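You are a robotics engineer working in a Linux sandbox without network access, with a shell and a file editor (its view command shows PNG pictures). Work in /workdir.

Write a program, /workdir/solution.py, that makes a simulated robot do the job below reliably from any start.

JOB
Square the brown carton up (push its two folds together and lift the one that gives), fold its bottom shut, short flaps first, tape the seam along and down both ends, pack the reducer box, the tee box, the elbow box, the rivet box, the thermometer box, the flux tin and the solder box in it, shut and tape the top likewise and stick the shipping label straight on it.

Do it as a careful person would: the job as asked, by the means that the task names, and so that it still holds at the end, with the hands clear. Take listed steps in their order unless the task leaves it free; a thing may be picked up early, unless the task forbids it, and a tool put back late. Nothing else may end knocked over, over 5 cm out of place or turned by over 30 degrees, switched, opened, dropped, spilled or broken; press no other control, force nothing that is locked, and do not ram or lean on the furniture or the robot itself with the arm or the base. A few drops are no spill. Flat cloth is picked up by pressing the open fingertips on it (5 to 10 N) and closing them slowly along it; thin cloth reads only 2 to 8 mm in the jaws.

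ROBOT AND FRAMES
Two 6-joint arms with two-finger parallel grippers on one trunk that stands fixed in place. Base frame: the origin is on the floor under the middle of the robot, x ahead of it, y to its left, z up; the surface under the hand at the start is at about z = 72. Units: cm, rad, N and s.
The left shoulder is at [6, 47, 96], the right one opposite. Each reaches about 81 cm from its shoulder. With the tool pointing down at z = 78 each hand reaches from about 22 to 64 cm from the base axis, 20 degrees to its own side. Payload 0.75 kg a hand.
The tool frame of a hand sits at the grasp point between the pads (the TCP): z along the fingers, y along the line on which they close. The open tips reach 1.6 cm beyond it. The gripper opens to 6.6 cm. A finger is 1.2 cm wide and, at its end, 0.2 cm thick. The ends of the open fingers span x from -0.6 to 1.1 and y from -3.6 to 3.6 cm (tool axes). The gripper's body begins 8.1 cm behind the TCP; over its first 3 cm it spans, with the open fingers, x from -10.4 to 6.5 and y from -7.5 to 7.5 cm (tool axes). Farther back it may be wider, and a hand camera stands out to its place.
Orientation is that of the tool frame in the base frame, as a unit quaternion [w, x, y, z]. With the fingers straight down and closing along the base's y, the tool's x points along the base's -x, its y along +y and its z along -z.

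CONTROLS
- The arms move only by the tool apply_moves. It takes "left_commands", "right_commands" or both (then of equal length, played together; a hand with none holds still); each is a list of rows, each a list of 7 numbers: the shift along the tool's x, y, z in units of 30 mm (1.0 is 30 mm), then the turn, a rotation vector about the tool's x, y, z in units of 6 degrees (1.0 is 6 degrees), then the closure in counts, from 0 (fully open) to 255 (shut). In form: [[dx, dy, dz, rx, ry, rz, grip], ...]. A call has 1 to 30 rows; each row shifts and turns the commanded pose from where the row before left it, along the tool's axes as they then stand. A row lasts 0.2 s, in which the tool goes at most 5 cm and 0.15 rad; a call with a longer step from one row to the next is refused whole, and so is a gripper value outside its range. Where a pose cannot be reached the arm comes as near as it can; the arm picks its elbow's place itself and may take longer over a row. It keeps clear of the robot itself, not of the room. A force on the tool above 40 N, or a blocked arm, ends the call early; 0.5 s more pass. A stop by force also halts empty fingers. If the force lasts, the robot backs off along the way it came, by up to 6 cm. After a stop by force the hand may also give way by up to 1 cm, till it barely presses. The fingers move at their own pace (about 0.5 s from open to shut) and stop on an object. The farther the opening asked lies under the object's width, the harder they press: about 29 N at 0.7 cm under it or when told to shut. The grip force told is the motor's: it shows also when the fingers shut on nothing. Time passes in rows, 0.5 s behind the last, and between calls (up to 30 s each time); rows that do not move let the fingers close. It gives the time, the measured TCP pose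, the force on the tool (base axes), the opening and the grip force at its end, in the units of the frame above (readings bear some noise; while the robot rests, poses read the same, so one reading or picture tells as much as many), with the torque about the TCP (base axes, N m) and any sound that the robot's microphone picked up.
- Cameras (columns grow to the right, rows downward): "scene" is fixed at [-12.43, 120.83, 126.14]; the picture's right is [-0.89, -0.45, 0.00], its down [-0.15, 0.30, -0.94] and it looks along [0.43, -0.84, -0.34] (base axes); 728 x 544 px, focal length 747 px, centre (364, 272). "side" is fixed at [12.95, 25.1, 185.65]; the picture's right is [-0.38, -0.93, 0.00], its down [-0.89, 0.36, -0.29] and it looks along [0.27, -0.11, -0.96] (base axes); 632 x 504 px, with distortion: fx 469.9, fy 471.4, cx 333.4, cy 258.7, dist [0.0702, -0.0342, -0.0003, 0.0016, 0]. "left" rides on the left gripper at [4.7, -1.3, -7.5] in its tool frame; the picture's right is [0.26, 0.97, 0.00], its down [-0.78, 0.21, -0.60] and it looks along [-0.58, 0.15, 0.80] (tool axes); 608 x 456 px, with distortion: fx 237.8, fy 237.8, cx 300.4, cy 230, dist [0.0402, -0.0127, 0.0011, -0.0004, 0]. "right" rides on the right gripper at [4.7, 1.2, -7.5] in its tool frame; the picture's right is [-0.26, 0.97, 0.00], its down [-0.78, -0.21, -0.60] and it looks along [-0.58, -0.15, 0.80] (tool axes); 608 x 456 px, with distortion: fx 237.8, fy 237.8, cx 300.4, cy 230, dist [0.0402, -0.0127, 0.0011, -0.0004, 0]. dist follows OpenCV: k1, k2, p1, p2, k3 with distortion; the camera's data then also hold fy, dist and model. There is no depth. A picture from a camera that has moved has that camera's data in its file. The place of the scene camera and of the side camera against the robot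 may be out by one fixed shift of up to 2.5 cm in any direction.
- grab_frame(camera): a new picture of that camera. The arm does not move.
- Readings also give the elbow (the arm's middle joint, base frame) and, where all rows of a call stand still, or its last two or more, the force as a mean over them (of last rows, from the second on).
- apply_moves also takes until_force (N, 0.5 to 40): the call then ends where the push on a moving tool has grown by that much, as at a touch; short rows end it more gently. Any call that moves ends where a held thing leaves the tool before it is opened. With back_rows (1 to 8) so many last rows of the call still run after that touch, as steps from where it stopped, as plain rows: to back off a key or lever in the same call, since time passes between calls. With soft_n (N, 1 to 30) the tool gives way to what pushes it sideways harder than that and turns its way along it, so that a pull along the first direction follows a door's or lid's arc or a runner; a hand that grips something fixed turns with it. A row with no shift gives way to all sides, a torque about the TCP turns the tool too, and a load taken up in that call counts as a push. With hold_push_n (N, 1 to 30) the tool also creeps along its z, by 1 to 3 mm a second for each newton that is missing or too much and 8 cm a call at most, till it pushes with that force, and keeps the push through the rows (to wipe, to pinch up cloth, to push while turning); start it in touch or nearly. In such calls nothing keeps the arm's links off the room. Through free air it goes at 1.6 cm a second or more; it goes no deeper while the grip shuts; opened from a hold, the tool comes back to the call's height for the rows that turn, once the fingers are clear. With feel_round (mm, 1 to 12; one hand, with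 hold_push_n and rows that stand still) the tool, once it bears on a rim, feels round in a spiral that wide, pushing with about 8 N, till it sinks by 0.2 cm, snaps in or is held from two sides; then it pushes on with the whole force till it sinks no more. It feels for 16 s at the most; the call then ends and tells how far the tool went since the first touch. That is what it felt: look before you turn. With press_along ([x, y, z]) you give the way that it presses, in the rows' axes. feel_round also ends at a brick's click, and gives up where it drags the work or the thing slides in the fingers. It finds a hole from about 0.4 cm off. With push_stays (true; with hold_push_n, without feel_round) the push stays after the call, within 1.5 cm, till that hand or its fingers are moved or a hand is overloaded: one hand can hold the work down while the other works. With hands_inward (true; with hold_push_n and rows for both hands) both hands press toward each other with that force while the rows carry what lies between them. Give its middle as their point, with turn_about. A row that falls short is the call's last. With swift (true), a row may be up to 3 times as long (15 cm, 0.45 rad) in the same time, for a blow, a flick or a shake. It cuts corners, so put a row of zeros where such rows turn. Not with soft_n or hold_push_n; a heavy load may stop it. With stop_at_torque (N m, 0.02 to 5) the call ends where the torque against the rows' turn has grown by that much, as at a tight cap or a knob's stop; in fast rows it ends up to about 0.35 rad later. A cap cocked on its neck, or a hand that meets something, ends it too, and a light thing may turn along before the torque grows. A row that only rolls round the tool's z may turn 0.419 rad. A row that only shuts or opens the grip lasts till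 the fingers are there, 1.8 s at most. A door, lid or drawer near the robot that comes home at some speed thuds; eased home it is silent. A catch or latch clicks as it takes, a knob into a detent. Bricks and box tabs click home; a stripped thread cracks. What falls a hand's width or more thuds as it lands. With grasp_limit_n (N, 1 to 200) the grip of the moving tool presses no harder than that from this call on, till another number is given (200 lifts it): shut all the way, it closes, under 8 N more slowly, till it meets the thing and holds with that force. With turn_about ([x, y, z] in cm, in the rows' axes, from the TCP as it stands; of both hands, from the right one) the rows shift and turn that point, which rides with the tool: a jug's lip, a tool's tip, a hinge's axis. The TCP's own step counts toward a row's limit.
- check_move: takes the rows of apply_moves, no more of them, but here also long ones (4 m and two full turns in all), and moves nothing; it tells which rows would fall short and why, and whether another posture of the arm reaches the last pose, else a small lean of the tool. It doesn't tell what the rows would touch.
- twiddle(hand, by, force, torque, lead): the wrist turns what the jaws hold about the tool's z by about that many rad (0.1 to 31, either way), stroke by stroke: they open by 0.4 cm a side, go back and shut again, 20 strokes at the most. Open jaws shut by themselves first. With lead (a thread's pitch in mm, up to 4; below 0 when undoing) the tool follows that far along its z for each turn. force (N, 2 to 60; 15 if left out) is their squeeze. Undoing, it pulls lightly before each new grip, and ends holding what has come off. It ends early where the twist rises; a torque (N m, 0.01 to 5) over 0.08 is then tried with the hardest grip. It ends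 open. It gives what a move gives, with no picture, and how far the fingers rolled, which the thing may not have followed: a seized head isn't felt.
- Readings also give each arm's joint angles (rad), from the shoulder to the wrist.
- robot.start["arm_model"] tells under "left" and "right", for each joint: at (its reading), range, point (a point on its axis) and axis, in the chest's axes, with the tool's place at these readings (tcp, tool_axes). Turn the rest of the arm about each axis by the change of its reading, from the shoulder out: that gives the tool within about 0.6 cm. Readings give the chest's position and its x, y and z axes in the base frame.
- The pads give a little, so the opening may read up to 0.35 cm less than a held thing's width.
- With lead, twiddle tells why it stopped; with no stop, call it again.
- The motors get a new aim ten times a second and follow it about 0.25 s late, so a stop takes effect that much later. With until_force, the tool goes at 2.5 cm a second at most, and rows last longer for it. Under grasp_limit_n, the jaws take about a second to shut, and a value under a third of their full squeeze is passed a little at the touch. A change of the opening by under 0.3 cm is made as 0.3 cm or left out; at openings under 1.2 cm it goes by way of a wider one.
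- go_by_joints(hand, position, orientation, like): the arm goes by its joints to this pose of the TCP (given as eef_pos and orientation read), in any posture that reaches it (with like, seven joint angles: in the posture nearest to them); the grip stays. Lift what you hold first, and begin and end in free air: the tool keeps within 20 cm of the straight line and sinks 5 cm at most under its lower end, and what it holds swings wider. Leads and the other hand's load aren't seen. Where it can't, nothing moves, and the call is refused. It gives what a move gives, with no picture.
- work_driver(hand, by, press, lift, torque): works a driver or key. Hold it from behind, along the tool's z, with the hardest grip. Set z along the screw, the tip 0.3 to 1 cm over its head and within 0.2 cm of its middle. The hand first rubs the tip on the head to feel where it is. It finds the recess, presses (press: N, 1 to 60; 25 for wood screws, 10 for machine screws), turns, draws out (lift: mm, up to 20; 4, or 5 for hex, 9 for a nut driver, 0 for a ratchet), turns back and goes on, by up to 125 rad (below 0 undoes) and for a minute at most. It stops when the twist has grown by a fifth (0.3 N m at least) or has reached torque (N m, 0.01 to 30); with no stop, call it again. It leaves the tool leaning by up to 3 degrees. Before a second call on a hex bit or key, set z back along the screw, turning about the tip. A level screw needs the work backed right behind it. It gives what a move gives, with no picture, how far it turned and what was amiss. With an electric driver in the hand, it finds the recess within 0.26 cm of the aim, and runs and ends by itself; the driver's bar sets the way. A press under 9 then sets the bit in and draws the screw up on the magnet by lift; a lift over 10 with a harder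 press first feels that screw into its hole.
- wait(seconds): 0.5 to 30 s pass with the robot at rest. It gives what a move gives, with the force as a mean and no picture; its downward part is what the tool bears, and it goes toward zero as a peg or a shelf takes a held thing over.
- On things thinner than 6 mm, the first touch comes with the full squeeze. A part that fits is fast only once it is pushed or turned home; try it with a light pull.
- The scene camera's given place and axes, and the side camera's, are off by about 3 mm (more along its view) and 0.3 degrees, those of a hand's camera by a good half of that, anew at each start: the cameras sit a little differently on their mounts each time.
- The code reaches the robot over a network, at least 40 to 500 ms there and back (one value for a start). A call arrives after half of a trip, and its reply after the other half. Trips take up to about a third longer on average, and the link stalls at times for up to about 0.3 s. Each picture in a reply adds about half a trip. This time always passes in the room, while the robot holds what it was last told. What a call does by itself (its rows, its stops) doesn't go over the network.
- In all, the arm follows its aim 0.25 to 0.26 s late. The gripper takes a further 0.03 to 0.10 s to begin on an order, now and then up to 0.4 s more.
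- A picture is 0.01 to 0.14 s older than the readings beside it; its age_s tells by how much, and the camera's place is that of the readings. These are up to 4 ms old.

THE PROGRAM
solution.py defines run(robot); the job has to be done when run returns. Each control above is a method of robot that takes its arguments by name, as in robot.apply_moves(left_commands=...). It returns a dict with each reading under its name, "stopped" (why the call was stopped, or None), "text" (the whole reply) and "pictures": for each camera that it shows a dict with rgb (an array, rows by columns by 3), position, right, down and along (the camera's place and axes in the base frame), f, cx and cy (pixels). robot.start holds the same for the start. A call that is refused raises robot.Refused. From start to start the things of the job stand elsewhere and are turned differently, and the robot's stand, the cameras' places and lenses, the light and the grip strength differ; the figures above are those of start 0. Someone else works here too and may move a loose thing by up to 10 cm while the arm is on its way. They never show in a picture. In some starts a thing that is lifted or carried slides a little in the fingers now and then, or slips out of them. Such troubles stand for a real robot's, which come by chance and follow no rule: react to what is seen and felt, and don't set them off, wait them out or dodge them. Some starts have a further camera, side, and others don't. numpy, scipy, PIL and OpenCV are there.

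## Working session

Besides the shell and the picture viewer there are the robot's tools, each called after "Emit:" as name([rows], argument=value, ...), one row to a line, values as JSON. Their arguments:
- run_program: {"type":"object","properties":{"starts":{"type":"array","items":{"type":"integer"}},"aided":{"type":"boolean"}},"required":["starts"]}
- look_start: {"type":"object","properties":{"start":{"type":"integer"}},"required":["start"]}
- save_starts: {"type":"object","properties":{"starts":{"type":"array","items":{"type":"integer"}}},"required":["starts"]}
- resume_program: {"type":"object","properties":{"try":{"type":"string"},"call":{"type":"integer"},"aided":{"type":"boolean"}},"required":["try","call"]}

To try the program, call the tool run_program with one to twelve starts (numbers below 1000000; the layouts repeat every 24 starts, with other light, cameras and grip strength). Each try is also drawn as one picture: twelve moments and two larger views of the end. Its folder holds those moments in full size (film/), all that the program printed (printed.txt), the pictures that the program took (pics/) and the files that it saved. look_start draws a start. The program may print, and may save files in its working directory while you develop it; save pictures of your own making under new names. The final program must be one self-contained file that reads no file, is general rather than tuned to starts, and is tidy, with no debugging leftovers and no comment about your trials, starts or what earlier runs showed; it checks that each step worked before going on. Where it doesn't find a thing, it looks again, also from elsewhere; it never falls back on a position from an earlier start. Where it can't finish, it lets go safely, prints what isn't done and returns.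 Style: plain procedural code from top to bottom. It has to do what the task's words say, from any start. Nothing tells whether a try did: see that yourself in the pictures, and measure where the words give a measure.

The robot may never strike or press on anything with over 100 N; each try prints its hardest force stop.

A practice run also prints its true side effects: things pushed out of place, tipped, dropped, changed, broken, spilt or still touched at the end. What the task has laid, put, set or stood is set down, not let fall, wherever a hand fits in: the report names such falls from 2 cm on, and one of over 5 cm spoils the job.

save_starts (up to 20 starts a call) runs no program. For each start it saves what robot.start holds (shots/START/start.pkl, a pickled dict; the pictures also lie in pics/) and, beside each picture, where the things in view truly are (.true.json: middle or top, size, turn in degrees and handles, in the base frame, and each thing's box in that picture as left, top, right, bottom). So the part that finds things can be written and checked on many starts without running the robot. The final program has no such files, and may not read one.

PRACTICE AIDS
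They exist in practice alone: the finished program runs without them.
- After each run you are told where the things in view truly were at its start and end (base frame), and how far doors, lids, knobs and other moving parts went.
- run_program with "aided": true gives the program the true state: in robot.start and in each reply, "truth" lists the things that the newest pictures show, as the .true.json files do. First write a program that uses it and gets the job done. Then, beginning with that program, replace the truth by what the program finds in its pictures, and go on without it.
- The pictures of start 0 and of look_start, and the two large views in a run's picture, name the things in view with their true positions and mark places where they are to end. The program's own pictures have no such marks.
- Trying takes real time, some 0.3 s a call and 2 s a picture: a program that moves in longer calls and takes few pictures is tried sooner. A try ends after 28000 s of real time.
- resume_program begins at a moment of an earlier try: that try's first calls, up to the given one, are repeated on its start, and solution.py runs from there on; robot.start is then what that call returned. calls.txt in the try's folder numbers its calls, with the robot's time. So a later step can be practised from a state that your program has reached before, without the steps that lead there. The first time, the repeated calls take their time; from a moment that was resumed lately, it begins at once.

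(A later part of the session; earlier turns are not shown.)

```bash
cd /workdir; for f in e19 e20 e23 e25 e30 e32 e35 e36 e37 e39; do echo "## $f"; cat dev/$f.py; done; cat dev/dry.py dev/l.sh dev/last.sh dev/mont.py dev/crop.py
```

```text
## e19
def gunin():
    if DRY or 'red tape gun' not in S.fresh: return
    t=S.T['red tape gun']; p,R=meas('right'); c=R.T@(A(*t['centre'])-p); h=R.T@(A(*t['handles'][0])-p); note('   gun in hand',c.round(1),h.round(1),t['centre'],t['yaw'],t['tilt'])
def run(robot):
    again(robot,8,142)
    b=seen(); note(b.O,b.az); S.P=b.pts(90,90,50,50)
    if DRY: b=Box((40.6,3,90.65),136)
    o0=A(45.3,-34.9,76.1); G0=rot('z',9)
    def first(o0,G0): p,R,_,_=grip(o0,G0); return (p,rot('z',0)@G0@rot('x',11)@INH,0)
    P=[back(first(o0,G0),10),first(o0,G0)]+[grip(*rollover(o0,G0,s)) for s in np.linspace(0.12,1,8)]
    q=[x for x in branches('right',P) if x[1][0][4]<0][0]; note('   plan',q[0])
    go('away',right=(S.cmd['right'][0]+A(5,-20,0),))
    go('above',joint={'right':q[1][0]},free=True,right=P[0]); snap('right'); state()
    if not DRY: t=S.T['red tape gun']; o0=A(*t['centre']); G0=rot('z',t['yaw'])
    go('low',free=True,right=back(first(o0,G0),4)); go('low',free=True,step=1.5,right=first(o0,G0)); settle('right'); snap('right'); state()
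    go('shut',n=3,hold=3,right=(None,None,255)); snap('right'); gunin()
    W=lambda s,up=0: grip(*rollover(o0,G0,s,up=up),f=2.5*Z)
    go('roll',step=2,ang=0.1,right=[W(s) for s in np.linspace(0.15,0.5,4)]); snap('right'); gunin()
    go('roll',step=2,ang=0.1,right=[W(s) for s in np.linspace(0.6,0.85,3)]); snap('right'); gunin()
    go('lift',step=2,ang=0.1,right=[grip(*rollover(o0,G0,1,up=u),f=4*Z) for u in(3,10)]); snap('right','scene','side'); gunin()
    ck('gun')
    go('near',step=3,ang=0.1,right=grip(*gunpose(b.p(-19,0,-3),b.az,85),f=4*Z)); snap('right'); gunin()
    def top(z,w,f=0): return at(b.p(7.5,0,z),hand(b.az+180,25),gcount(w),-f*Z)
    q=plan(left=[top(8,6.6),top(0,3)])
    go('above',joint=q,free=True,left=top(8,6.6)); go('close',step=1,left=[top(5.3,6.6),top(3,4.5,6),top(0.6,3.2,10),top(0.5,3.2,15)]); snap('left','scene','side'); state()
    ck('held')
## e20
def run(robot):
    again(robot,8,164)
    b=seen(); holdgun()
    if DRY: b=Box((40.6,3,90.65),136); S.cmd['right']=roller(b,-19,-3,85)[:2]; S.q['right']=ik('right',*S.cmd['right'],S.q['right'])
    note(b.O,b.az); S.P=b.pts(90,90,90,90)
    def top(z,w,f=0): return at(b.p(7.5,0,z),hand(b.az+180,25),gcount(w),-f*Z)
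    q=plan(left=[top(8,6.6),top(0,3)])
    go('above',joint=q,free=True,left=top(8,6.6)); go('close',step=1,left=[top(5.3,6.6),top(3,6.6,8),top(0.7,6.6,16),top(0.6,6.6,20)]); snap('scene','side'); state()
    need(min(now('back bottom flap'),now('front bottom flap'))>85,'flaps')
    if not DRY: b=seen()
    go('wall',step=1.5,free=True,right=roller(b,-15.5,-5,85)); settle('right'); snap('side'); where(b)
    ck('wall')
    go('touch',step=0.5,hold=3,right=[roller(b,-13.5,-5,85),roller(b,-13.5,-5,85,(6,0))]); snap('right','side'); where(b); state()
    go('up',step=0.7,right=roller(b,-13.5,0.3,85,(6,0))); snap('side'); where(b); state()
    go('round',step=0.5,right=[roller(b,-12.35-1.15*np.cos(a),0.3+1.15*np.sin(a),85,(6*np.cos(a),-6*np.sin(a))) for a in np.radians([30,60,90])]+[roller(b,-8,1.5,75,(0,-7))]); snap('left','side'); where(b); state()
    go('top',step=1,right=roller(b,-3,1.5,75,(0,-7))); snap('left','right','scene','side'); where(b); state()
    ck('half')
## e23
def run(robot):
    resume(robot,'040_start8','wall'); S.obst.pop('roll',0); S.obst.pop('handle',0)
    b=Box((40.8,2.75,90.65),136)
    def top(z,w,f=0): return at(b.p(7.5,0,z),hand(b.az+180,25),gcount(w),-f*Z)
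    def side(z,f=0,x=-3,y=5.8): return edge(b.p(x,y,z),hand(b.az+120,30),gcount(3),-f*Z)
    go('turn',step=2,free=True,right=roller(b,-15.5,-6,100))
    go('touch',step=0.5,hold=2,right=[roller(b,-13.5,-6,100),roller(b,-13.5,-6,100,(7,0))]); snap('side'); where(b)
    go('upw',step=0.5,right=roller(b,-13.5,-3,100,(7,0))); go('upw',step=0.5,right=roller(b,-13.5,0,100,(7,0))); snap('side'); where(b)
    go('round',step=0.5,right=[roller(b,-13.3,1.3,95,(5,0)),roller(b,-12.2,1.5,90,(3,-3)),roller(b,-11,1.35,85,(2,-10))]); snap('side'); where(b)
    for x in(-7,-3):
        go('top',step=0.5,right=roller(b,x,1.35,85,(2,-10))); snap('side'); where(b)
    go('lift',step=1.5,left=[top(0.6,6.6),top(5,6.6),at(b.p(9,11,5),hand(b.az+150,25))])
    go('top',step=1,right=roller(b,4,1.35,85,(2,-10))); go('top',step=0.5,right=roller(b,10,1.35,85,(2,-10))); snap('side'); where(b); state()
    go('over',step=2.5,free=True,left=side(4)); snap('left'); go('press',step=1,left=[side(0.2),side(0.2,15)])
    ck('edge')
    go('round',step=0.5,right=[roller(b,11.5,1.35,70,(2,-9)),roller(b,13,1.2,55,(2,-6)),roller(b,14,0.3,50,(0,-3)),roller(b,13.8,-0.8,48,(0,-2))]); snap('scene'); where(b); state()
    go('down',step=0.5,right=[roller(b,13.5,-1.5,48,(-6,-2)),roller(b,13.5,-5.5,48,(-6,-2))]); snap('scene'); where(b); state()
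    ck('tail')
    for be in(58,68,78):
        go(f'cut{be}',step=0.7,right=roller(b,13.5+max(0,be-61)*0.04,-5.5,be,(-6,0))); snap('scene'); where(b)
    go('off',step=1,right=roller(b,18,-5,70)); go('off',step=2,right=roller(b,18,8,70)); go('off',step=3,right=roller(b,5,8,70,y=-12)); snap('scene','side'); state()
    ck('cut')
    go('look',step=3,right=[roller(b,-20,8,60,y=-12),roller(b,-45,0,15,y=-8)]); snap('right')
## e25
def run(robot):
    resume(robot,'043_start8','tail'); S.obst.pop('roll',0); S.obst.pop('handle',0)
    b=Box((40.8,2.75,90.65),136); S.P=b.pts(90,90,90,90); S.n=204; sync('right')
    need(go('off',step=1.5,right=[roller(b,15.8,-5,90),roller(b,15.5,3.5,90)]),'off')
    p,R=S.cmd['left']; go('up',left=[(p+5*Z,),(p+A(0,22,8),)])
    o0=A(45.3,-35,76.1); G0=rot('z',10)
    def W(s,up=0,f=2.5):
        o,G=rollover(o0,G0,s,up=up); R=G@INH; return (o-R@S.gc,R,255,f*Z)
    go('home',step=3,ang=0.1,right=[roller(b,-16,4,85),W(1,12,4),W(0.85,3,4)])
    go('unroll',step=2,ang=0.1,right=[W(s) for s in np.linspace(0.85,0.13,7)]); snap('right'); state()
    go('open',n=2,hold=1,right=W(0.13,f=0)[:2]+(gcount(4.5),)); go('up',right=back(S.cmd['right'],12)); snap('right'); state()
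    R,p=hand(b.az-35,20),b.p(-22,-7,2)
    go('look',joint=plan(right=[(p,R),(p+Z,R)]),right=(p,R,0)); snap('right','side'); state(); obstacles()
    ck('taped'); S.P=None
    O,B=boxpose() if not DRY else (b.O-5.05*Z,np.column_stack([-b.X,-Z,b.Y]))
    O,B=tipover(O,B,A(43,3),-88,0)
    ck('lying')
    if not DRY: O,B=boxpose()
    O,B=tipover(O,B,A(38,6),-90,2.5)
    ck('over')
## e30
def run(robot):
    resume(robot,'049_start8','lying'); obstacles()
    O,B=boxpose(); O,B=tipover(O,B,A(36.5,2.5),-90,2.5)
    b=seen() if not DRY else Box((36.5,2.5,82.8),90); S.P=b.pts(); note(b.O,b.az)
    W=lambda a,d=0,up=0: {h:back(inner(b,s,a,d=d),0,up) if up else inner(b,s,a,d=d) for h,s in(('left',1),('right',-1))}
    q=plan(**{h:[W(0,1.2,5)[h],W(0)[h],W(32)[h]] for h in SH})
    go('up',left=(S.cmd['left'][0]+8*Z,),right=(S.cmd['right'][0]+8*Z,))
    go('above',joint=q,free=True,**W(0,1.2,5)); go('low',step=2,**W(0,1.2))
    go('spread',step=1,**{h:[W(a)[h] for a in(0,8,20,32)] for h in SH}); snap('side'); state()
    go('off',step=1.5,**{h:[W(10,1)[h],W(10,1,6)[h]] for h in SH}); snap('side'); state()
    p,R=S.cmd['right']; go('away',right=(p+A(3,-25,4),))
    ck('spread')
    for k in ITEMS:
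        b=b if DRY else seen(); S.P=b.pts(0,0,-12,-12); t=S.T[k]; S.obst.pop(k)
        q,P,g=packplan(b,A(*t['centre']),t['yaw'],t['size'],*SLOTS[k])
        go('above',joint={'left':ik('left',*P[2],q)},free=True,left=P[2]+(g,)); go('low',free=True,left=back(P[1],0,4.5)); go('low',step=1.5,left=P[1])
        go('shut',n=2,hold=2,left=(None,None,255))
        need(go('lift',free=True,left=P[2:4]),'lift')
        need(go('down',step=1.5,left=P[4:]),'down')
        go('open',n=2,hold=1,left=(None,None,gcount(t['size'][1]+1.5)))
        need(go('up',step=2.5,left=P[-3:2:-1]),'up'); snap('left'); state(); note('   ',k,{a:S.T[k].get(a) for a in('centre','yaw','tilt')})
    go('away',left=(A(35,35,105),hand(-40,10))); snap('side'); state()
    ck('packed')
## e32
def run(robot):
    resume(robot,'052_start8','packed'); obstacles()
    for k in ITEMS: S.obst.pop(k,0)
    b=seen(); b2=Box((39,2,b.O[2]),150); note(b.O,b.az); S.P=b.pts(0,0,-10,-10)
    q=plan(left=[back(shortflap(b,1,-10,7,d=1),4),shortflap(b,1,112),anchor(b,9),anchor(b,0),takeover(b,45),takeover(b,90)],right=[back(shortflap(b,-1,-10,7,d=1),4),shortflap(b,-1,112),hinge(b,0,10,4),hinge(b,50,0,4)])
    go('above',joint=q,free=True,left=back(shortflap(b,1,-10,7,d=1),4),right=back(shortflap(b,-1,-10,7,d=1),4))
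    go('low',free=True,step=2,left=shortflap(b,1,-10,7,d=1),right=shortflap(b,-1,-10,7,d=1)); S.P=b.pts(90,90,-10,-10)
    arc=((0,6.5),(20,6.9),(40,7),(60,6.6))
    go('both',step=1,left=[shortflap(b,1,a,r) for a,r in arc+((80,6),(100,5.5),(115,5.2))],right=[shortflap(b,-1,a,r) for a,r in arc]); snap('side'); state()
    go('over',step=2,left=[shortflap(b,1,85,5.5,rest=62),shortflap(b,1,58,5.5,d=0.5),shortflap(b,1,58,5.5,d=3),anchor(b,8,0.8),anchor(b,5,0.8)])
    go('near',step=1,left=[anchor(b,2,0.6,2),anchor(b,-0.3,0.4,5),anchor(b,-0.3,0,5)])
    go('far',step=1,right=[shortflap(b,-1,a,r) for a,r in((80,6),(100,5.5),(118,5.2))]); snap('side'); state()
    need(now('right top flap')>95,'far flap')
    if not DRY: b=seen()
    go('over',step=2.5,right=[shortflap(b,-1,85,5.5,rest=62),shortflap(b,-1,58,5.5,d=0.5),shortflap(b,-1,58,5.5,d=4),at(b.p(-7,3,10.5),hand(b.az,15),gcount(5)),hinge(b,0,10.5,5,-0.6)])
    go('low',step=2.5,free=True,right=[hinge(b,0,7,5,-0.6),hinge(b,0,4,4,0.2)]); settle('right')
    go('press',step=1,right=hinge(b,0,-0.2,2.8,0.2,4))
    go('pinch',n=3,hold=2,right=hinge(b,0,-0.2,0,f=4)); snap('side'); state()
    S.P=b.pts(90,90,90); go('fold',step=0.5,ang=0.08,right=[hinge(b,a,-0.2,0,f=3) for a in(20,40,51)]); snap('side'); state()
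    ck('first'); S.P=b.pts(90,90,54)
    go('over',step=2,free=True,left=[anchor(b,2,0.8),anchor(b,9,0.8),takeover(b,46,d=3),takeover(b,46,d=0.8)]); go('take',step=0.6,left=takeover(b,53))
    go('open',n=2,hold=1,right=hinge(b,50,0.3,1.4)); w=hinge(b,50,4.5,1.4,x=-17)
    go('out',step=1.5,right=[hinge(b,50,3,1.4,x=-8),hinge(b,50,4.2,1.4,x=-11),w,(w[0]+8*Z-2*b.X,)]); snap('side'); state()
    S.P=b.pts(90,90,90)
    go('back',step=0.8,left=[takeover(b,a) for a in(65,78,93)]); snap('side'); state()
    if not DRY: b=seen()
    mid=[Box(b.O+(b2.O-b.O)*s,b.az+(b2.az-b.az)*s) for s in np.linspace(0,1,6)]
    def pin(b,z,w,f=0,y=0): return at(b.p(-7,-8.67-y,z),hand(b.az,20),gcount(w),-f*Z)
    go('above',joint=True,free=True,right=pin(b,11,5,y=1)); go('low',free=True,right=pin(b,3,5,y=0.7)); go('pinch',n=3,hold=2,right=pin(b,3,0))
    go('off',step=1.5,left=[takeover(b,70,d=0.2),takeover(b,50,d=0.2),takeover(b,40,d=3)]); S.P=b2.pts(85,85,46)
    go('away',left=(S.cmd['left'][0]+A(0,14,6),)); snap('side'); state()
    go('yaw',step=1.5,ang=0.09,right=[pinch(m,3.2,0) for m in mid[1:]]); go('set',n=2,right=pinch(b2,3,0,3)); snap('side'); state()
    ck('yawed')
    b=b2 if DRY else seen(); S.P=b.pts(90,90,90); note(b.O,b.az)
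    q=plan(left=[sideanchor(b,8.5,0.8),sideanchor(b,0)]); go('above',joint=q,free=True,left=sideanchor(b,8.5,0.8))
    go('back',step=1,left=[sideanchor(b,5,0.8,2),sideanchor(b,0.2,0.5,8),sideanchor(b,0.1,0,8)]); snap('side'); state()
    go('open',n=2,hold=1,right=pinch(b2,3,4)); go('up',right=pin(b2,11,4,y=0.7))
    go('above',joint=True,free=True,right=back(frontflap(b,-18,d=1),4)); go('low',free=True,right=frontflap(b,-18,d=1)); S.P=b.pts(90,90,90,90)
    go('front',step=1,right=[frontflap(b,a) for a in(-8,5,20,40,60,75)]+[frontflap(b,92,f=3)]); snap('side'); state()
    go('off',step=2,right=[frontflap(b,60,d=0.3),frontflap(b,40,d=2),back(frontflap(b,30,d=4),12)],left=[sideanchor(b,3,0.8),sideanchor(b,8,0.8),(sideanchor(b,8,0.8)[0]+A(-5,12,3),)]); snap('side','scene'); state()
    ck('loose')
    if not DRY: b=seen()
    S.P=b.pts(90,90,50,50); t=S.T['red tape gun']; o0=A(*t['centre']); G0=rot('z',t['yaw'])
    def first(o0,G0): p,R,_,_=grip(o0,G0); return (p+0.4*Z,G0@rot('x',11)@INH,gcount(5.5))
    P=[back(first(o0,G0),10),first(o0,G0)]+[grip(*rollover(o0,G0,s)) for s in np.linspace(0.12,1,8)]
    q=[x for x in branches('right',P) if x[1][0][4]<0][0]; note('   plan',q[0])
    go('away',right=(S.cmd['right'][0]+A(5,-20,4),))
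    go('above',joint={'right':q[1][0]},free=True,right=P[0]); snap('right'); state(); S.obst.pop('roll',0); S.obst.pop('handle',0)
    t=S.T['red tape gun']; o0=A(*t['centre']); G0=rot('z',t['yaw'])
    go('low',free=True,right=back(first(o0,G0),4)); go('low',free=True,step=1.5,right=first(o0,G0)); settle('right')
    go('shut',n=3,hold=3,right=(None,None,255))
    W=lambda s,up=0: grip(*rollover(o0,G0,s,up=up),f=2.5*Z)
    go('roll',step=2,ang=0.1,right=[W(s) for s in np.linspace(0.15,0.85,7)])
    go('lift',step=2,ang=0.1,right=[grip(*rollover(o0,G0,1,up=u),f=4*Z) for u in(3,10)])
    go('near',step=3,ang=0.1,right=grip(*gunpose(b.p(-19,0,2),b.az,85),f=4*Z)); holdgun(); S.gun=1
    def top(z,w,f=0): return at(b.p(7.5,0,z),hand(b.az+180,25),gcount(w),-f*Z)
    def side(z,f=0,x=-3,y=5.8): return edge(b.p(x,y,z),hand(b.az+120,30),gcount(3),-f*Z)
    q=plan(left=[top(8,6.6),top(0,3),side(3)]); S.P=b.pts(90,90,90,90)
    go('above',joint=q,free=True,left=top(8,6.6)); go('close',step=1,left=[top(5.3,6.6),top(3,6.6,8),top(0.7,6.6,16),top(0.6,6.6,20)]); snap('side'); state()
    if not DRY: b=seen()
    S.b=(b.O,b.az)
    go('turn',step=2,free=True,right=roller(b,-15.5,-5.5,100)); ck('wall')
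    go('touch',step=0.5,hold=2,right=[roller(b,-13.5,-5.5,100),roller(b,-13.5,-5.5,100,(7,0))])
    go('upw',step=0.5,right=roller(b,-13.5,0,100,(7,0)))
    go('round',step=0.5,right=[roller(b,-13.3,1.3,95,(5,0)),roller(b,-12.2,1.5,90,(3,-3)),roller(b,-11,1.35,85,(2,-10))])
    go('top',step=0.7,right=roller(b,-3,1.35,85,(2,-10))); snap('side'); where(b)
    go('lift',step=1.5,left=[top(0.6,6.6),top(5,6.6),at(b.p(9,11,5),hand(b.az+150,25))])
    go('top',step=1,right=roller(b,9,1.35,85,(2,-10))); snap('side'); where(b); state()
    go('over',step=2.5,free=True,left=side(4)); go('press',step=1,left=[side(0.2),side(0.2,15)])
    ck('edge')
    go('round',step=0.5,right=[roller(b,11.3,1.35,65,(2,-9)),roller(b,13,1.2,48,(2,-6)),roller(b,14,0.3,42,(0,-3)),roller(b,13.8,-0.8,39,(0,-2))]); snap('scene'); where(b); state()
    go('down',step=0.5,right=[roller(b,13.5,-1.5,38,(-6,-2)),roller(b,13.5,-5.2,38,(-6,-2))]); snap('scene'); where(b); state()
    ck('tail')
    need(go('cut',step=0.7,right=[roller(b,13.5+max(0,be-61)*0.04,-5.2,be,(-6,0)) for be in(50,60,70,80)]),'cut'); snap('scene'); where(b)
    need(go('off',step=1.5,right=[roller(b,15.8,-4.5,88),roller(b,15.5,3.5,88)]),'off')
    p,R=S.cmd['left']; go('up',left=[(p+5*Z,),(p+A(0,22,12),)])
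    def W(s,up=0,f=2.5):
        o,G=rollover(o0,G0,s,up=up); R=G@INH; return (o-R@S.gc,R,255,f*Z)
    need(go('home',step=3,ang=0.1,right=[roller(b,-10,4,80),roller(b,-18,4,60),W(1,12,4),W(0.85,3,4)]),'home')
    go('unroll',step=2,ang=0.1,right=[W(s) for s in np.linspace(0.85,0.13,7)]); snap('right'); state()
    go('open',n=2,hold=1,right=W(0.13,f=0)[:2]+(gcount(4.5),)); go('up',right=back(S.cmd['right'],12)); S.gun=0; snap('right','side','scene'); state()
    ck('taped')
## e35
def peek():
    a,b=S.gc,S.gR; holdgun(); S.gc,S.gR=a,b
def run(robot):
    resume(robot,'054_start8','wall'); b=Box(*S.b); S.corr=np.zeros(3)
    def top(z,w,f=0): return at(b.p(7.5,0,z),hand(b.az+180,25),gcount(w),-f*Z)
    def side(z,f=0,x=-3,y=5.8): return edge(b.p(x,y,z),hand(b.az+120,30),gcount(3),-f*Z)
    trace(b,'near',[(-15.5,-3,100,(0,0))],(0,1,1)); holdgun()
    trace(b,'touch',[(-13.5,-3,100,(0,0)),(-13.5,-3,100,(7,0))],(0,1,1),hold=2); peek()
    trace(b,'upw',[(-13.5,-1.5,100,(7,0))],(0,1,1))
    trace(b,'upw',[(-13.5,0,100,(7,0))],(0,1,1)); peek()
    for k in range(3):
        r=trace(b,'round',[(-13.3,1,97,(5,0)),(-12.6,1.9,92,(2,0))][k>0:],(0,1,1))
        if DRY or r[2]>1.5: break
    holdgun(); snap('left')
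    for k in range(3):
        r=trace(b,'in',[(-11.8,2.3,87,(0,0))],(1,1,1))
        if DRY or r[0]>-12: break
    trace(b,'press',[(-11.3,1.35,85,(1,-13))],(0,1,0)); snap('left'); peek()
    trace(b,'top',[(-7,1.35,85,(2,-13))],(1,1,0),0.7)
    trace(b,'top',[(-3,1.35,85,(2,-13))],(1,1,0),0.7); snap('left'); peek()
    need('rip' in S.r['text'] or DRY,'no tape'); ck('half')
    go('lift',step=1.5,left=[top(0.6,6.6),top(5,6.6),at(b.p(9,11,5),hand(b.az+150,25))])
    trace(b,'top',[(3,1.35,85,(2,-13))],(1,1,0),1)
    trace(b,'top',[(9,1.35,85,(2,-13))],(1,1,0),1); peek(); snap('side'); where(b); state()
    go('over',step=2.5,free=True,left=side(4)); go('press',step=1,left=[side(0.2),side(0.2,15)])
    ck('edge')
    trace(b,'round',[(11.3,1.35,65,(2,-12))],(1,1,0))
    trace(b,'round',[(13,1.2,48,(2,-6)),(14,0.3,42,(0,-3)),(13.8,-0.8,39,(0,-2))],(0,1,0)); snap('scene'); where(b); state()
    trace(b,'down',[(13.5,-1.5,38,(-6,-2)),(13.5,-3,38,(-6,-2))],(0,1,1))
    trace(b,'down',[(13.5,-4.2,38,(-6,-2))],(0,1,1)); snap('scene'); where(b); state()
    ck('tail')
    need(trace(b,'cut',[(13.5+max(0,be-61)*0.04,-4.2,be,(-6,0)) for be in(50,60,70,80)],(0,1,1),0.7) is not None,'cut'); snap('scene'); where(b)
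    need(go('off',step=1.5,right=[roller(b,15.8,-4.5,88),roller(b,15.5,3.5,88)]),'off')
    p,R=S.cmd['left']; go('up',left=[(p+5*Z,),(p+A(0,22,12),)])
    t=S.T['red tape gun']; o0=A(45.3,-35,76.1); G0=rot('z',10)
    def W(s,up=0,f=2.5):
        o,G=rollover(o0,G0,s,up=up); R=G@INH; return (o-R@S.gc,R,255,f*Z)
    need(go('home',step=3,ang=0.1,right=[roller(b,5,5,85),roller(b,-18,6,80),roller(b,-24,6,60),W(1,12,4),W(0.85,3,4)]),'home')
    go('unroll',step=2,ang=0.1,right=[W(s) for s in np.linspace(0.85,0.13,7)]); snap('right'); state()
    go('open',n=2,hold=1,right=W(0.13,f=0)[:2]+(gcount(4.5),)); go('up',right=back(S.cmd['right'],12)); S.gun=0; snap('right','side','scene'); state()
    ck('taped')
## e36
def run(robot):
    resume(robot,'059_start8','edge'); b=Box(*S.b); trueroller(b)
    S.corr[0]=0
    trace(b,'round',[(11.3,1.35,70,(1,-12))],(0,1,0)); trueroller(b)
    trace(b,'round',[(13,1.8,55,(0,-3)),(14.8,1,40,(0,0)),(14.8,-2,30,(0,0))],(0,1,1),1); trueroller(b)
    for f in(0,2,4,6):
        trace(b,f'f{f}',[(13.5,-2+0.3*f,30,(-f,0))],(0,1,0),hold=2); trueroller(b)
    snap('scene')
    for z in(-1,-2,-3):
        trace(b,f'z{z}',[(13.5,z,30,(-6,0))],(0,1,0)); trueroller(b)
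    snap('scene'); ck('tail')
    for be in(36,42,48):
        trace(b,f'b{be}',[(13.5,-3,be,(-6,0))],(0,1,0)); trueroller(b)
    trace(b,'off',[(16,-3,60,(0,0)),(16,5,85,(0,0))],(0,1,0),1.5); snap('scene')
## e37
def run(robot):
    resume(robot,'060_start8','tail'); b=Box(*S.b)
    for f in(8,10,12,14):
        trace(b,f'f{f}',[(13.5,-2,30,(-f,0))],(0,1,0),hold=1); trueroller(b)
        if 'rip' in open('log.txt').read(): break
        trace(b,f'f{f}',[(13.5,0,30,(-f,0))],(0,1,0)); trueroller(b)
        if 'rip' in open('log.txt').read(): break
    snap('scene'); state()
    for be in(36,42,48):
        trace(b,f'b{be}',[(13.5,-3,be,(-6,0))],(0,1,0)); trueroller(b)
    trace(b,'off',[(16,-3,60,(0,0)),(16,5,85,(0,0))],(0,1,0),1.5); snap('scene')
## e39
def lstate():
    if 'shipping label' in S.fresh:
        t=S.T['shipping label']; p,R=meas('right'); note('   label',{k:v for k,v in t.items() if k not in('name','size')},'in hand',(R.T@(A(*t['centre'])-p)).round(1))
def labelhand(az,pitch=15,skew=30): return rot('z',az)@rot('y',pitch)@hand(-skew,90,90)
def run(robot):
    resume(robot,'059_start8','taped'); obstacles(); b=seen() if not DRY else Box((39.3,1.8,82.25),147); S.P=b.pts(90,90,90,90)
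    c=A(*S.T['shipping label']['centre']); yaw=S.T['shipping label']['yaw']+90; u=rot('z',yaw)@A(1,0,0); v=np.cross(Z,u)
    S.obst['feeder']=(c+3.5*u-3.8*Z,rot('z',yaw),(10.2,12,7.5))
    R=labelhand(yaw); t=c-4.2*u+1*v+0.2*Z; R2=labelhand(b.az)
    def lay(x,z,g=None): return at(b.p(-4.2+x,-5.3,0.35+z),R2,g)
    P=[at(t-5*u+9*Z,R),at(t-5*u,R),at(t,R),at(t-3*u+2*Z,R),at(t-10*u+6*Z,R),at(t-10*u+14*Z,R),lay(1.3,10),lay(0,1.3)]
    q=plan(right=P); g=gcount(2.5)
    go('up',right=(S.cmd['right'][0]+8*Z,))
    go('above',joint=q,free=True,right=P[0][:2]+(g,)); go('low',free=True,step=2,right=P[1]); settle('right')
    go('in',step=1,right=P[2]); snap('right'); lstate()
    go('shut',n=2,hold=2,right=(None,None,255)); snap('right'); lstate()
    go('pull',step=1.5,right=P[3:5]); snap('right'); lstate()
    go('over',step=3,free=True,right=P[5:7]); go('low',step=2,free=True,right=lay(1.3,6.5)); settle('right'); snap('right','scene','side'); lstate()
    ck('label')
    go('lay',step=0.6,right=[lay(1.3,5),lay(0.6,3),lay(0.1,1.4)]); snap('scene','side'); lstate()
    def dab(x,z,f=0): return at(b.p(x,-4.3,0.35+z),hand(b.az+180,20),gcount(4),-f*Z)
    q=plan(left=[dab(2,8),dab(2,0),dab(-5,0)])
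    go('above',joint=q,free=True,left=dab(1,7)); go('low',free=True,left=dab(1,2)); go('press',step=0.7,left=[dab(1,0),dab(1,0,10)]); snap('left'); lstate()
    go('open',n=2,hold=1,right=lay(0,1.2,gcount(1))); go('out',step=0.8,right=[back(lay(0,1.2),3),back(lay(0,1.2),6,3)]); snap('left','scene','side'); lstate()
    go('away',right=(S.cmd['right'][0]+A(3,-15,8),))
    x0=1
    for x in(-2,-4.8,4.8):
        go('dab',step=1.2,left=[dab(x0,0),dab(x0,2),dab(x,2),dab(x,0),dab(x,0,10)]); x0=x; snap('left'); lstate()
    go('up',left=[dab(x0,0),dab(x0,8),(A(35,30,100),)]); snap('scene','side'); lstate(); state()
    ck('done')
# dry.py run ck : runs solution.py against a perfect kinematic robot, from a checkpoint; prints warnings only
import sys,os,pickle,numpy as np
os.makedirs('/tmp/dry',exist_ok=True); os.chdir('/tmp/dry'); open('log.txt','w').close()
G={}; exec(open('/workdir/solution.py').read(),G)
K=pickle.load(open(f'/workdir/runs/{sys.argv[1]}/ck_{sys.argv[2]}.pkl','rb'))
class Fake:
    def __init__(s):
        s.q={h:K['q'][h]-K['off'][h] for h in K['q']}; s.g=dict(K['grip']); s.t=0; s.start=s.read()
    def read(s):
        r=dict(clock=s.t,stopped=None,text='',pictures={c:{} for c in('side','scene','left','right')},truth=list(K['T'].values()))
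        for h,q in s.q.items():
            r[h+'_joint angles']=np.insert(q,2,0); r[h+'_opening']=6.6*(1-s.g[h]/255); r[h+'_grasp_force']=0; r[h+'_wrist_force']=[0,0,0]; r[h+'_wrist_torque']=[0,0,0]
        return r
    def apply_moves(s,**k):
        for h in s.q:
            rows=k.get(h+'_commands')
            if not rows: continue
            p,R=G['fk'](h,s.q[h]); n=len(rows)
            for w in rows:
                p=p+R@np.array(w[:3])*3; R=R@G['rv'](np.radians(6)*np.array(w[3:6])); s.q[h]=G['solve'](h,p,R,s.q[h]); s.g[h]=w[6]
        s.t+=0.2*n+0.7; return s.read()
    def go_by_joints(s,hand,position,orientation,like):
        s.q[hand]=np.delete(like,2); s.t+=4; print('HOP',hand); return s.read()
    def grab_frame(s,camera): return s.read()
    def wait(s,seconds): s.t+=seconds; return s.read()
f=Fake(); G['DRY']=True
try: G['run'](f)
finally:
    last=None
    for l in open('log.txt'):
        if any(k in l for k in('plan','CLEAR','limit','beyond','CHECK')):
            if l[:12]!=last or 'plan' in l or 'XCLEAR' in l or 'DCLEAR' in l: print(l.strip().replace('np.float64',''))
            last=l[:12]
    print('time',round(f.t))
#!/bin/bash
# l.sh cols width pattern nlines : short log; montage of the last pictures matching pattern (5th arg: how many)
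D=$(/workdir/dev/last.sh)
sed -E 's/ q\[[^]]*\]//g; s/ \[24.0, 10.1, 0.4\]//; s/ \[30.7, 12.5, 5.8\]//; s/\. / /g; s/\.\]/]/g; s/np.float64//g' $D/log.txt | cut -c1-240 | tail -n ${4:-100} | grep -v -E '\] (above|low|settle|up|away) [^Sh]*$' | sed -E 's/ (left|back|front|right) [bt]=-?0\b//g; s/ back wall=[0-9]+//; s/ o0.0//g; s/red tape gun/gun/; s/brown carton/C/; s/the force on the tool passed its limit at//'
tail -5 $D/printed.txt
python3 /workdir/dev/mont.py $1 $2 $(ls $D/pics/*png | grep -v '/000_' | grep -E "${3:-.}" | tail -n ${5:-12})
#!/bin/bash
ls -d /workdir/runs/* | sort -V | tail -1
import sys,glob
from PIL import Image, ImageDraw
# usage: mont.py cols width files...
cols=int(sys.argv[1]); w=int(sys.argv[2]); fs=sys.argv[3:]
h=int(w*0.75)
W=Image.new('RGB',(cols*w,((len(fs)+cols-1)//cols)*h))
for i,f in enumerate(fs):
    im=Image.open(f).convert('RGB')
    if f.endswith('_left.png') or f.endswith('_right.png'): im=im.rotate(180)
    im=im.resize((w,h),Image.LANCZOS)
    ImageDraw.Draw(im).text((4,4),f.split('/')[-1],fill=(255,0,255))
    W.paste(im,((i%cols)*w,(i//cols)*h))
W.save('/tmp/m.png')
import sys,cv2,numpy as np,glob,subprocess
D=subprocess.check_output('/workdir/dev/last.sh').decode().strip(); out=[]
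W=int(sys.argv[1])
for a in sys.argv[2:]:
    f,*r=a.split(':'); f=f if '/' in f else glob.glob(f'{D}/pics/{f}*png')[0]; im=cv2.imread(f)
    if r: x,y,w=map(int,r[0].split(',')); im=im[y:y+w*3//4,x:x+w]
    out.append(cv2.resize(im,(W,W*3//4),interpolation=cv2.INTER_CUBIC))
n=1800//W
while len(out)>n and len(out)%n: out.append(out[0]*0)
cv2.imwrite('/tmp/m.png',np.vstack([np.hstack(out[i:i+n]) for i in range(0,len(out),n)]))
```

```bash
cd /workdir; tail -16 solution.py | head -3
```

```text
LOOKS=[((38,-14,106),(42,-14),0),((28,-32,102),(44,-18),20),((48,-22,99),(43,-8),60),((33,-16,97),(45,-30),-55),((50,-38,104),(43,-20),-90),((42,-44,100),(46,-40),10)]
def lookpose(h,p,aim,turn):
    s=1 if h=='right' else -1; p=A(*p)*A(1,s,1); z=unit(A(aim[0],aim[1]*s,72)-p-7.5*Z)
```

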